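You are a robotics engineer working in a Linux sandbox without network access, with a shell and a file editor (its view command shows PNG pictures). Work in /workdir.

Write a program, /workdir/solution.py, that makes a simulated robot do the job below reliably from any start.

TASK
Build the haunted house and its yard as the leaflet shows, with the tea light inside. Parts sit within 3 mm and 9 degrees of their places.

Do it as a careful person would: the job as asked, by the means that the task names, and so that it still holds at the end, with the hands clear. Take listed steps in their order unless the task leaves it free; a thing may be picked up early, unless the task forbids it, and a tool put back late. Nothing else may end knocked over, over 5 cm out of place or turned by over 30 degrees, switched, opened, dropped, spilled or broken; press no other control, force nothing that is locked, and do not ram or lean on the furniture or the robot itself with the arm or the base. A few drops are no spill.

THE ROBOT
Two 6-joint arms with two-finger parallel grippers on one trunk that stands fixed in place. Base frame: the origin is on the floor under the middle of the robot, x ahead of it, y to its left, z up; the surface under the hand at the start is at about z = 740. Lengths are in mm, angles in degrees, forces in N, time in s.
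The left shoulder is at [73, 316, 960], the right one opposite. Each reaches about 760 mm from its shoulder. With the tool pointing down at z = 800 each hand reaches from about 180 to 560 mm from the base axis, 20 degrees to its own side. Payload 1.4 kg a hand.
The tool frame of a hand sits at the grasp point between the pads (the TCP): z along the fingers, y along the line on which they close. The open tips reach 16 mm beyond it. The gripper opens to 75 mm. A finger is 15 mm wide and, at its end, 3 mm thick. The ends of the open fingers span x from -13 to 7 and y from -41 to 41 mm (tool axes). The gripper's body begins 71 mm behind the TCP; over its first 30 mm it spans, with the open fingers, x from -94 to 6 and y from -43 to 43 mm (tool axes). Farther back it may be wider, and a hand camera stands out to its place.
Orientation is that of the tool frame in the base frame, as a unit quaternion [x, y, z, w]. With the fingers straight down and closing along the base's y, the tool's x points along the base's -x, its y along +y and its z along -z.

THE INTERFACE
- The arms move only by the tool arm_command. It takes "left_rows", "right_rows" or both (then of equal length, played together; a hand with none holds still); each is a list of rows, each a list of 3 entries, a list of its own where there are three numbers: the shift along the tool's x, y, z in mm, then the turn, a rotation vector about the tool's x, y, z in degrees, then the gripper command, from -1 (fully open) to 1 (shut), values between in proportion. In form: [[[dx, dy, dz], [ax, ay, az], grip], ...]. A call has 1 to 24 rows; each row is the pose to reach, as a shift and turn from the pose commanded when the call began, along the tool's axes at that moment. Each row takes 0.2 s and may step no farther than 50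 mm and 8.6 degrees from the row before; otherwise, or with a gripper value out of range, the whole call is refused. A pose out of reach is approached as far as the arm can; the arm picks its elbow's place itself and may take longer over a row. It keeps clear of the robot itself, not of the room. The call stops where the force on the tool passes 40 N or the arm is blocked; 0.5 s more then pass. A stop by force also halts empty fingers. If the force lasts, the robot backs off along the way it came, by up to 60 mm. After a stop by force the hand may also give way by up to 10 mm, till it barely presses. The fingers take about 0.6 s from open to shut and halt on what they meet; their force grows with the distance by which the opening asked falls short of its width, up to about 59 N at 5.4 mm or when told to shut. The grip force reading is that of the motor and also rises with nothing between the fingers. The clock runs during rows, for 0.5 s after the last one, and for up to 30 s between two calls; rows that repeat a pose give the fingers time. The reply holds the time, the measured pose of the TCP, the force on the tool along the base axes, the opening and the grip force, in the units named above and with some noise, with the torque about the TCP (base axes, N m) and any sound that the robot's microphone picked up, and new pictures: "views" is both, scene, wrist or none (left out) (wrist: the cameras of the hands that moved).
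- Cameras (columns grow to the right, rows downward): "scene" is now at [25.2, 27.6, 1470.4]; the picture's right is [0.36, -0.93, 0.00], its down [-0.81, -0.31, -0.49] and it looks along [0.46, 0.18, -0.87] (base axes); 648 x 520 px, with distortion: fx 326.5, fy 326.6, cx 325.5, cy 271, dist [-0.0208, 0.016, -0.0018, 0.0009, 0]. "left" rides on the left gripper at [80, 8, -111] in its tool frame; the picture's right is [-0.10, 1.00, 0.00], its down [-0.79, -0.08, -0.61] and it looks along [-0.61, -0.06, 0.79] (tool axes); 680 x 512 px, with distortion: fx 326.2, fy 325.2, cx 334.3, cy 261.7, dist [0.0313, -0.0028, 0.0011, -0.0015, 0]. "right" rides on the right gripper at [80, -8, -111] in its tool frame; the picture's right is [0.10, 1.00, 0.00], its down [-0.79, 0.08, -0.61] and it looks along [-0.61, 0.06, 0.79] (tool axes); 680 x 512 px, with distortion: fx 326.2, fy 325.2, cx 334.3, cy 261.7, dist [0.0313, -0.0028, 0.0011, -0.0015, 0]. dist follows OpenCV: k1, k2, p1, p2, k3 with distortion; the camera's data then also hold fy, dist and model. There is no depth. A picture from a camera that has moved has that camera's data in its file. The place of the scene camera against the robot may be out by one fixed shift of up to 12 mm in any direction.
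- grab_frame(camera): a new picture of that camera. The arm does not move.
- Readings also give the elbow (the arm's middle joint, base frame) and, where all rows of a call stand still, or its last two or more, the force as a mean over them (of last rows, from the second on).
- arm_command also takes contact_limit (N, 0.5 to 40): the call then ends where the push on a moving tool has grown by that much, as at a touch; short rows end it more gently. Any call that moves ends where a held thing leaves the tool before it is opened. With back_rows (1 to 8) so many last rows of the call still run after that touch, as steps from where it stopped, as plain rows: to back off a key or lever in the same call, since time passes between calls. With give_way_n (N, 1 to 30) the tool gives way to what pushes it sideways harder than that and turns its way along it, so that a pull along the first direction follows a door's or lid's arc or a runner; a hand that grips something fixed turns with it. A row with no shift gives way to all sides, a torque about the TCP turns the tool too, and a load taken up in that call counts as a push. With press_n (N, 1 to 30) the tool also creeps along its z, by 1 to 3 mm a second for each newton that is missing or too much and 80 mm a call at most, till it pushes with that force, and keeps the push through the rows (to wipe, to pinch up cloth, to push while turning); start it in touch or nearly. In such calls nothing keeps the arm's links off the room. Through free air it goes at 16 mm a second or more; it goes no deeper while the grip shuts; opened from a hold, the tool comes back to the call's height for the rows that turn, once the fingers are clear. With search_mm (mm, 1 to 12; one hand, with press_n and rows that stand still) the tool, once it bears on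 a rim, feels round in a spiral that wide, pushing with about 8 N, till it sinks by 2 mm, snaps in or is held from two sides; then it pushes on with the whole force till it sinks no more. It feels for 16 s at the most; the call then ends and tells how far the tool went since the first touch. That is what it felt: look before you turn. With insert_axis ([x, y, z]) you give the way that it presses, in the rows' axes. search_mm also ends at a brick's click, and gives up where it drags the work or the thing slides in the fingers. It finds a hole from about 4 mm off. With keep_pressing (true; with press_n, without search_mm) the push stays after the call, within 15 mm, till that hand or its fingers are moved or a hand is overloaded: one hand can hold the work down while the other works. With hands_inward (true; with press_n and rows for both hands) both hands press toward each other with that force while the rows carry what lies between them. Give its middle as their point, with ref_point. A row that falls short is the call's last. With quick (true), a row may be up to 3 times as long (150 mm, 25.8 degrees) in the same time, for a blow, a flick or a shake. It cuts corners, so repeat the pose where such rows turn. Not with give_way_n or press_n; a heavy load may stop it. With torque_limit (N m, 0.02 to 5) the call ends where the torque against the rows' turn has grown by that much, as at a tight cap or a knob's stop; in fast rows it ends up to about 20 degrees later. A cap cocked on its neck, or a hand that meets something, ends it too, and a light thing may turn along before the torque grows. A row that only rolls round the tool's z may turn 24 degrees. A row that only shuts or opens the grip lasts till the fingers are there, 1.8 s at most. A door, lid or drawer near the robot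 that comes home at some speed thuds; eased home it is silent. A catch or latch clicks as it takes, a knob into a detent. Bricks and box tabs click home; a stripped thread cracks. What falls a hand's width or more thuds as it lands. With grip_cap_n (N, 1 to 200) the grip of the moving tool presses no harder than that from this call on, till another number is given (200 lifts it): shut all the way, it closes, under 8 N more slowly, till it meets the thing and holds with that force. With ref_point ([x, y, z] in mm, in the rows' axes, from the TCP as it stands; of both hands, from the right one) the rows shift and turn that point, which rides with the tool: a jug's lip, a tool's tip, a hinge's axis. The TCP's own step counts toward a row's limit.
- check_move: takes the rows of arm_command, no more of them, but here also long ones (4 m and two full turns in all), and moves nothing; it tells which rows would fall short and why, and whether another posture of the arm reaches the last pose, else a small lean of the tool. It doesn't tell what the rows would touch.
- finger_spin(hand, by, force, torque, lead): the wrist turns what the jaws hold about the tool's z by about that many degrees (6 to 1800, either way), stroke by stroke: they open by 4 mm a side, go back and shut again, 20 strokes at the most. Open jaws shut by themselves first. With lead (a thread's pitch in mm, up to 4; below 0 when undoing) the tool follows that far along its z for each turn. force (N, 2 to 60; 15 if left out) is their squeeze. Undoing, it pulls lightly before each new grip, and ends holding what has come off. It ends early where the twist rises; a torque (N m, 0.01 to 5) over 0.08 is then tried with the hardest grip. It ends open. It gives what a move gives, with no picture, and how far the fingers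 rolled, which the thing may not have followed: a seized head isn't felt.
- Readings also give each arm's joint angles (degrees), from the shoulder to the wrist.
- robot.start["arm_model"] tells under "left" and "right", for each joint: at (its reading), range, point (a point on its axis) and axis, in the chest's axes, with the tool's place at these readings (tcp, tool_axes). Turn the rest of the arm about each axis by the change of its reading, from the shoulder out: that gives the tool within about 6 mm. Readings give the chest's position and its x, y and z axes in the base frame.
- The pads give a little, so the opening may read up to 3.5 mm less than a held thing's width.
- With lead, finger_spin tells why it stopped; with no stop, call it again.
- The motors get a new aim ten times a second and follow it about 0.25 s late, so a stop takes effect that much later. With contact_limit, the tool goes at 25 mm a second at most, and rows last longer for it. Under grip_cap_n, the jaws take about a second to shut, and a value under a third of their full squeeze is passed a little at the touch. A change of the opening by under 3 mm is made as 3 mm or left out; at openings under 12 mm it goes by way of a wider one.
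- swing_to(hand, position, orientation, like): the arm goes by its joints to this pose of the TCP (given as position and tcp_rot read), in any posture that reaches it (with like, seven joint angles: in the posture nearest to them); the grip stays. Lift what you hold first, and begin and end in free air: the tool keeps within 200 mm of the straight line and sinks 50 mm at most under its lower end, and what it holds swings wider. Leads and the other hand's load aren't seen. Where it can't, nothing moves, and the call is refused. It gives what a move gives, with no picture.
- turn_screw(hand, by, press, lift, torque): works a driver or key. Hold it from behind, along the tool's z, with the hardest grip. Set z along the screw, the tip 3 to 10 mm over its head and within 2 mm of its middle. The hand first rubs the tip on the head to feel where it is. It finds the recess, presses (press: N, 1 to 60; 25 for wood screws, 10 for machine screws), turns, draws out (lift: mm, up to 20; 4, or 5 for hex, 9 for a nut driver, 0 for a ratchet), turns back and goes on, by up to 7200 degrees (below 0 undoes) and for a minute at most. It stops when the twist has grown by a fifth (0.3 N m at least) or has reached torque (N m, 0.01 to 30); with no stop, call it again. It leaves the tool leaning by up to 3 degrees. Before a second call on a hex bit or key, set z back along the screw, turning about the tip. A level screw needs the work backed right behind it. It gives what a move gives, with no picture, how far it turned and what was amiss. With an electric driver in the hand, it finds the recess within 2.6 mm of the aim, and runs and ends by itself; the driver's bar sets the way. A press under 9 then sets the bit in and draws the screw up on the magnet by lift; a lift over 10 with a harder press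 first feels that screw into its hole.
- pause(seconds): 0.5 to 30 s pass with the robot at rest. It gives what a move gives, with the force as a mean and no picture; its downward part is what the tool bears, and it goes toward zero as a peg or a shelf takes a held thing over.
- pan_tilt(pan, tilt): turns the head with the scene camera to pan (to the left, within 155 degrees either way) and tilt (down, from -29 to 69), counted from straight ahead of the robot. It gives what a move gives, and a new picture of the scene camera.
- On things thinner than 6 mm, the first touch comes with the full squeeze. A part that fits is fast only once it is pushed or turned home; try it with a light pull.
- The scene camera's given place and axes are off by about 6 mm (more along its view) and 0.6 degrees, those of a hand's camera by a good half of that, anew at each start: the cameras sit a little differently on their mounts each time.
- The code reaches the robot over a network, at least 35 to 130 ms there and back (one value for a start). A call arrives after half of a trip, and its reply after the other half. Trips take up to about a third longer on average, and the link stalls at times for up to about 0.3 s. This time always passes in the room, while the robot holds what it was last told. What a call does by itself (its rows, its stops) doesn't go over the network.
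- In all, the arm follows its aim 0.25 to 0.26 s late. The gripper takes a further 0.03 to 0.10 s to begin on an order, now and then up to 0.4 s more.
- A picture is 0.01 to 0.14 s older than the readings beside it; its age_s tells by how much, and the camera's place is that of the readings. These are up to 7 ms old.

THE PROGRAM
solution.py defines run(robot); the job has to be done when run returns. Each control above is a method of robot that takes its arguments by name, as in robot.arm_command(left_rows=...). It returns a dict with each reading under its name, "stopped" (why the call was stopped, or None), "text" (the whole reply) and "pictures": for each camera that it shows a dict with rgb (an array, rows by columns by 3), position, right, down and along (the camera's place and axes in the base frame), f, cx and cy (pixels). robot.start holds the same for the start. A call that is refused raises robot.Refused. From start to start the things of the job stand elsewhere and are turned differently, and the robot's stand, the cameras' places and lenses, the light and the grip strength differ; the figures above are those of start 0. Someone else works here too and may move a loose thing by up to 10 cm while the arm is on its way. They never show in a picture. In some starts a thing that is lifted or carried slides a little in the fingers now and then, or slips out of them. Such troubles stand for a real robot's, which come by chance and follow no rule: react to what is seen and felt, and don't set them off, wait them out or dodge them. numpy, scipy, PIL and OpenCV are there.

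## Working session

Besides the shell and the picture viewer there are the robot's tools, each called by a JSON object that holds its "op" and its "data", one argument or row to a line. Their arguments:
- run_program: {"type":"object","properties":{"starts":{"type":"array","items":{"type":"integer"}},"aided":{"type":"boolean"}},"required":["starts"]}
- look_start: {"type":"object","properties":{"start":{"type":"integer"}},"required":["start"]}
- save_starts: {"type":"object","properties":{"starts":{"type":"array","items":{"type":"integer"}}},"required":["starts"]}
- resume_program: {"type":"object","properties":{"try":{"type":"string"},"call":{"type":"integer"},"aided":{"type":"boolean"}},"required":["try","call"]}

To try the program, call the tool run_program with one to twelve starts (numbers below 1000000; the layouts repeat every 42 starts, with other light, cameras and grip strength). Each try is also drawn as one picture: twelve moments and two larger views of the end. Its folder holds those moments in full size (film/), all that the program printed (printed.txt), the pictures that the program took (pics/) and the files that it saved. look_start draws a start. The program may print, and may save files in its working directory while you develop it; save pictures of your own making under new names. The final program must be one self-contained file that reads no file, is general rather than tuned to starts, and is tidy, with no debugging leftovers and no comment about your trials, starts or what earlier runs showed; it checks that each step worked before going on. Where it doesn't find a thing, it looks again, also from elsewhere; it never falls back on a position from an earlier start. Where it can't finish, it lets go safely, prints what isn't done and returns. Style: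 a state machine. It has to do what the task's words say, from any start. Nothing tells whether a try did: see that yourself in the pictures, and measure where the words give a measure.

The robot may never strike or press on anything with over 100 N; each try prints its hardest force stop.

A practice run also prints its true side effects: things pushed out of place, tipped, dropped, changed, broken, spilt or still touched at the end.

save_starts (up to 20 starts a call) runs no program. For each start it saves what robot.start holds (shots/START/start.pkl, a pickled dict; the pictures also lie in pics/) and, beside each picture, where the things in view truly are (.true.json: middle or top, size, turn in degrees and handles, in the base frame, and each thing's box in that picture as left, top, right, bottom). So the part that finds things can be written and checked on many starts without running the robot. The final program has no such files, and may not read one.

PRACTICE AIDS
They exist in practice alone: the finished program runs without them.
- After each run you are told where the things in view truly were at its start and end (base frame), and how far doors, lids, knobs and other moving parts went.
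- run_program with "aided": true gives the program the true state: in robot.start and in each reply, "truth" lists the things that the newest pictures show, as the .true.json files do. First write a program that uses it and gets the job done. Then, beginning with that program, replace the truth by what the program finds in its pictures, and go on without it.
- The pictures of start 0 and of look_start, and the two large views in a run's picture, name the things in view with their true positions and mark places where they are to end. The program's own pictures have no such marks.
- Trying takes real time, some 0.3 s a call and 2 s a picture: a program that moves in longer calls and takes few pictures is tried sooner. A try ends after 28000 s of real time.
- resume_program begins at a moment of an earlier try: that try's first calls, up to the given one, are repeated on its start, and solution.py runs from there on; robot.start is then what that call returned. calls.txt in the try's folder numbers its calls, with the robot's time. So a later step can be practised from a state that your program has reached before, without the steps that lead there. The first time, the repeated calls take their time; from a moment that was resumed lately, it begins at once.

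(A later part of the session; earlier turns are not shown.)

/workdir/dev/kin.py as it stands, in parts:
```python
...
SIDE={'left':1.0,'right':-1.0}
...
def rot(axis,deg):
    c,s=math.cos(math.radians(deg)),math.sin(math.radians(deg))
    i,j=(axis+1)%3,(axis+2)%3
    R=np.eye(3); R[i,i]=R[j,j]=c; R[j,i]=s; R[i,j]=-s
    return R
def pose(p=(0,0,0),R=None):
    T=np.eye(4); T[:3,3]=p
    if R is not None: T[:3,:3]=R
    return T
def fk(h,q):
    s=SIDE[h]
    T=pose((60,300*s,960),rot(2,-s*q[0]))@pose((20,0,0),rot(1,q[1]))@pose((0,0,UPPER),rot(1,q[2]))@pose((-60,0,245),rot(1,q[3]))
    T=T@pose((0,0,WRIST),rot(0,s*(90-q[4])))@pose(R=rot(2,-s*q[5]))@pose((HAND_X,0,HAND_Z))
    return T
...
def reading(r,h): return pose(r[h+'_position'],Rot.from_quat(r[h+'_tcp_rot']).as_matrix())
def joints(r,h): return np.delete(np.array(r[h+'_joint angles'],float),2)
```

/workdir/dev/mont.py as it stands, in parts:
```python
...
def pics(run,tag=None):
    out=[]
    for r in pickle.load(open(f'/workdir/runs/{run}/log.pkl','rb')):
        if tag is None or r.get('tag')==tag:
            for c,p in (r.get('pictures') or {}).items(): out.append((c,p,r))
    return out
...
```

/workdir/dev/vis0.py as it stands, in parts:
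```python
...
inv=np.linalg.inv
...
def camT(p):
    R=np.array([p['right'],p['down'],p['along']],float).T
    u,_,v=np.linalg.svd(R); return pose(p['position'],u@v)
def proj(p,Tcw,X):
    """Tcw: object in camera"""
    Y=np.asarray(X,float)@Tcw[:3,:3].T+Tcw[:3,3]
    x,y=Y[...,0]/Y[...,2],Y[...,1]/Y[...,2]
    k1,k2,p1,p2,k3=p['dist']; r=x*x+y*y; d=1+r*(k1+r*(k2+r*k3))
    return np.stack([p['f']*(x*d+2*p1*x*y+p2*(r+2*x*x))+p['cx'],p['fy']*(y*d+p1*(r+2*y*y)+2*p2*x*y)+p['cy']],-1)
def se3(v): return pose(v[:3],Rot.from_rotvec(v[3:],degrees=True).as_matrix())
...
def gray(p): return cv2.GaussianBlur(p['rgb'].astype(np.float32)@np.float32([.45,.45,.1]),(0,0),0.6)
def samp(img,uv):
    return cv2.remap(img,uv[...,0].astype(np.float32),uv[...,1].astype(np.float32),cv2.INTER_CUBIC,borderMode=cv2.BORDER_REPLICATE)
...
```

View /workdir/tmp/g0.png

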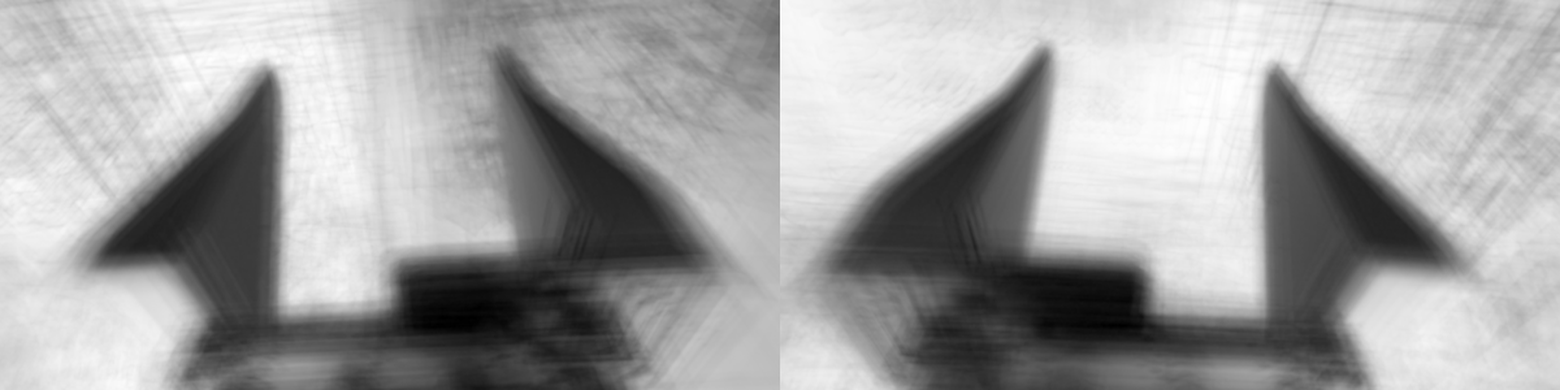

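```bash
cd /workdir/dev; cat > fing3.py <<'E'
from vis0 import *; from mont import *
import pickle
def mount(h):
    s=SIDE[h]; return pose((80.4,7.9*s,-111.3),rot(2,90+5.6*s)@rot(0,-37.76))
for h in SIDE:
  for run in ('008_start4','008_start13'):
    L=[(reading(r,h),camT(p),fk(h,joints(r,h))) for c,p,r in pics(run) if c==h]
    d=np.array([E[:3,3]-(T@mount(h))[:3,3] for T,E,F in L]); print(h,'cam-read',d.mean(0),d.std(0))
    d=np.array([(E@inv(mount(h)))[:3,3]-F[:3,3] for T,E,F in L]); print(h,'cam-fk',d.mean(0),d.std(0))
p0=pics('006_start4','base')[1][1]
LINES=[('x',[(414,89),(372,150),(160,349)]),('x',[(781,57),(832,122),(1030,264)]),('a',[(437,130),(433,440)]),('b',[(766,100),(805,360)]),('x',[(415,86),(423,86)]),('x',[(769,55),(777,54)])]
INSIDE=[(400,200),(830,200),(400,200),(830,200),(400,200),(830,200)]
def bp(Mn,uv,ax,val,p=p0):
    n=cv2.undistortPoints(uv.reshape(-1,1,2),np.array([[p['f'],0,p['cx']],[0,p['fy'],p['cy']],[0,0,1]]),np.array(p['dist'])).reshape(-1,2)
    d=np.c_[n,np.ones(len(n))]@Mn[:3,:3].T; return Mn[:3,3]+d*((val-Mn[ax,3])/d[:,ax])[:,None]
UV=[np.array(l,float)/2+(40,190)-0.25 for k,l in LINES]
def build(Mn): return [bp(Mn,uv,*dict(x=(0,6.5),a=(1,-37.5),b=(1,37.5))[k]) for (k,l),uv in zip(LINES,UV)]
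def samples(V):
    X=[];D=[]
    for v,sg in zip(V,(1,-1,-1,1,-1,-1)):
        for a,b in zip(v,v[1:]):
            n=max(2,int(np.linalg.norm(b-a)/2)); t=(np.arange(n)+.5)/n; X.append(a+t[:,None]*(b-a)); D.append(np.tile(sg*(b-a)/np.linalg.norm(b-a),(n,1)))
    return np.vstack(X),np.vstack(D)
def fitm(p,h,V):
    X,D=samples(V); s=SIDE[h]; X=X*(1,s,1); D=D*(1,s,1)*s; img=np.log(gray(p)+15)*60
    sig=np.array([2.5,2.5,5,.4,.4,.4]); rng=np.random.default_rng(0)
    gx,gy=[cv2.Sobel(cv2.GaussianBlur(img,(0,0),2),-1,*a,scale=1/8) for a in ((1,0),(0,1))]
    def geo(x):
        T=inv(mount(h)@se3(x)); uv=proj(p,T,X); t=proj(p,T,X+D*.2)-uv; t/=np.linalg.norm(t,axis=1)[:,None]; return uv,np.c_[-t[:,1],t[:,0]]
    C=rng.normal(size=(1500,6))*sig*1.2; sc=[]
    for x in C:
        uv,n=geo(x); i=np.clip(np.int32(uv+.5),0,(679,511)); sc.append(np.minimum(gx[i[:,1],i[:,0]]*n[:,0]+gy[i[:,1],i[:,0]]*n[:,1],4).mean())
    x=C[np.argmax(sc)]
    for reach in (5,3,2):
        uv,n=geo(x); ss=np.arange(-reach-.5,reach+.6,.25); pr=samp(img,uv[:,None]+ss[None,:,None]*n[:,None]); g=pr[:,4:]-pr[:,:-4]; k=g.argmax(1); e=uv+ss[2:-2][k][:,None]*n; ok=g.max(1)>5
        r=least_squares(lambda x:np.r_[((geo(x)[0]-e)*n).sum(1)[ok],x/sig*.7],x,loss='soft_l1',f_scale=.6); x=r.x
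    return x,np.mean(abs(r.fun[:-6])<.8)*ok.mean(),max(sc)
if __name__=='__main__':
  m0=np.zeros(6)
  for it in range(3):
    V=build(mount('left')@se3(m0)); R={}
    for h in SIDE:
        R[h]=np.array([np.r_[fitm(pickle.load(open(f'../shots/{s}/start.pkl','rb'))['pictures'][h],h,V)] for s in range(44)],dtype=object) if 0 else np.array([np.hstack(fitm(pickle.load(open(f'../shots/{s}/start.pkl','rb'))['pictures'][h],h,V)) for s in range(44)])
        k=R[h][:,6]>.55; print(h,k.sum(),R[h][k].mean(0),R[h][k].std(0))
    A=np.vstack([R['left'],R['right']*(-1,1,1,1,-1,-1,1,1)]); m0=m0-A[A[:,6]>.55,:6].mean(0); print('m0',m0)
  print([np.round(v,1).tolist() for v in build(mount('left')@se3(m0))])
E
time python3 fing3.py
```

```text
left cam-read [0.29 0.09 0.19] [0.19 0.18 0.17]
left cam-fk [ 0.44 -0.05  0.09] [0.23 0.3  0.29]
left cam-read [-0.13 -0.2   0.1 ] [0.22 0.15 0.14]
left cam-fk [ 0.19 -0.41  0.13] [0.38 0.35 0.25]
right cam-read [-1.18  0.17 -1.12] [0.19 0.19 0.21]
right cam-fk [-0.9   0.54 -1.03] [0.3  0.34 0.34]
right cam-read [ 1.11  0.61 -1.11] [0.19 0.15 0.16]
right cam-fk [ 1.32  0.65 -1.11] [0.3  0.27 0.24]
left 44 [ 2.34 -0.63 -2.41 -1.03 -0.06  0.18  0.73  3.51] [2.2  1.82 4.53 0.27 0.19 0.25 0.05 0.18]
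right 44 [-1.79 -0.52 -2.79 -1.    0.22 -0.15  0.83  3.97] [2.08 2.02 3.35 0.25 0.19 0.18 0.04 0.03]
m0 [-2.06  0.57  2.6   1.01  0.14 -0.16]
left 44 [-0.45  0.   -0.34 -0.1   0.36 -0.05  0.71  3.5 ] [2.3  1.77 4.57 0.25 0.28 0.23 0.04 0.21]
right 44 [ 1.01  0.09 -0.61 -0.06 -0.2   0.08  0.82  3.97] [2.28 1.97 3.25 0.21 0.23 0.18 0.04 0.03]
m0 [-1.34  0.53  3.08  1.09 -0.14 -0.1 ]
left 44 [-0.28 -0.04  0.11 -0.03  0.28 -0.07  0.71  3.5 ] [2.27 1.76 4.58 0.24 0.25 0.23 0.04 0.21]
right 44 [ 0.87  0.07 -0.17  0.01 -0.14  0.11  0.82  3.98] [2.24 1.99 3.25 0.22 0.2  0.18 0.03 0.03]
m0 [-0.76  0.51  3.11  1.1  -0.35 -0.01]
[[[6.5, -39.6, 13.0], [6.5, -42.9, -8.7], [6.5, -60.6, -52.3]], [[6.5, 40.0, 13.4], [6.5, 43.4, -11.4], [6.5, 59.0, -47.2]], [[-5.4, -37.5, 13.8], [-45.1, -37.5, -38.6]], [[-4.3, 37.5, 13.5], [-36.6, 37.5, -30.9]], [[6.5, -39.6, 14.3], [6.5, -37.8, 14.0]], [[6.5, 37.7, 14.6], [6.5, 39.4, 14.8]]]
real	1m11.584s
user	1m11.271s
sys	0m0.476s
```

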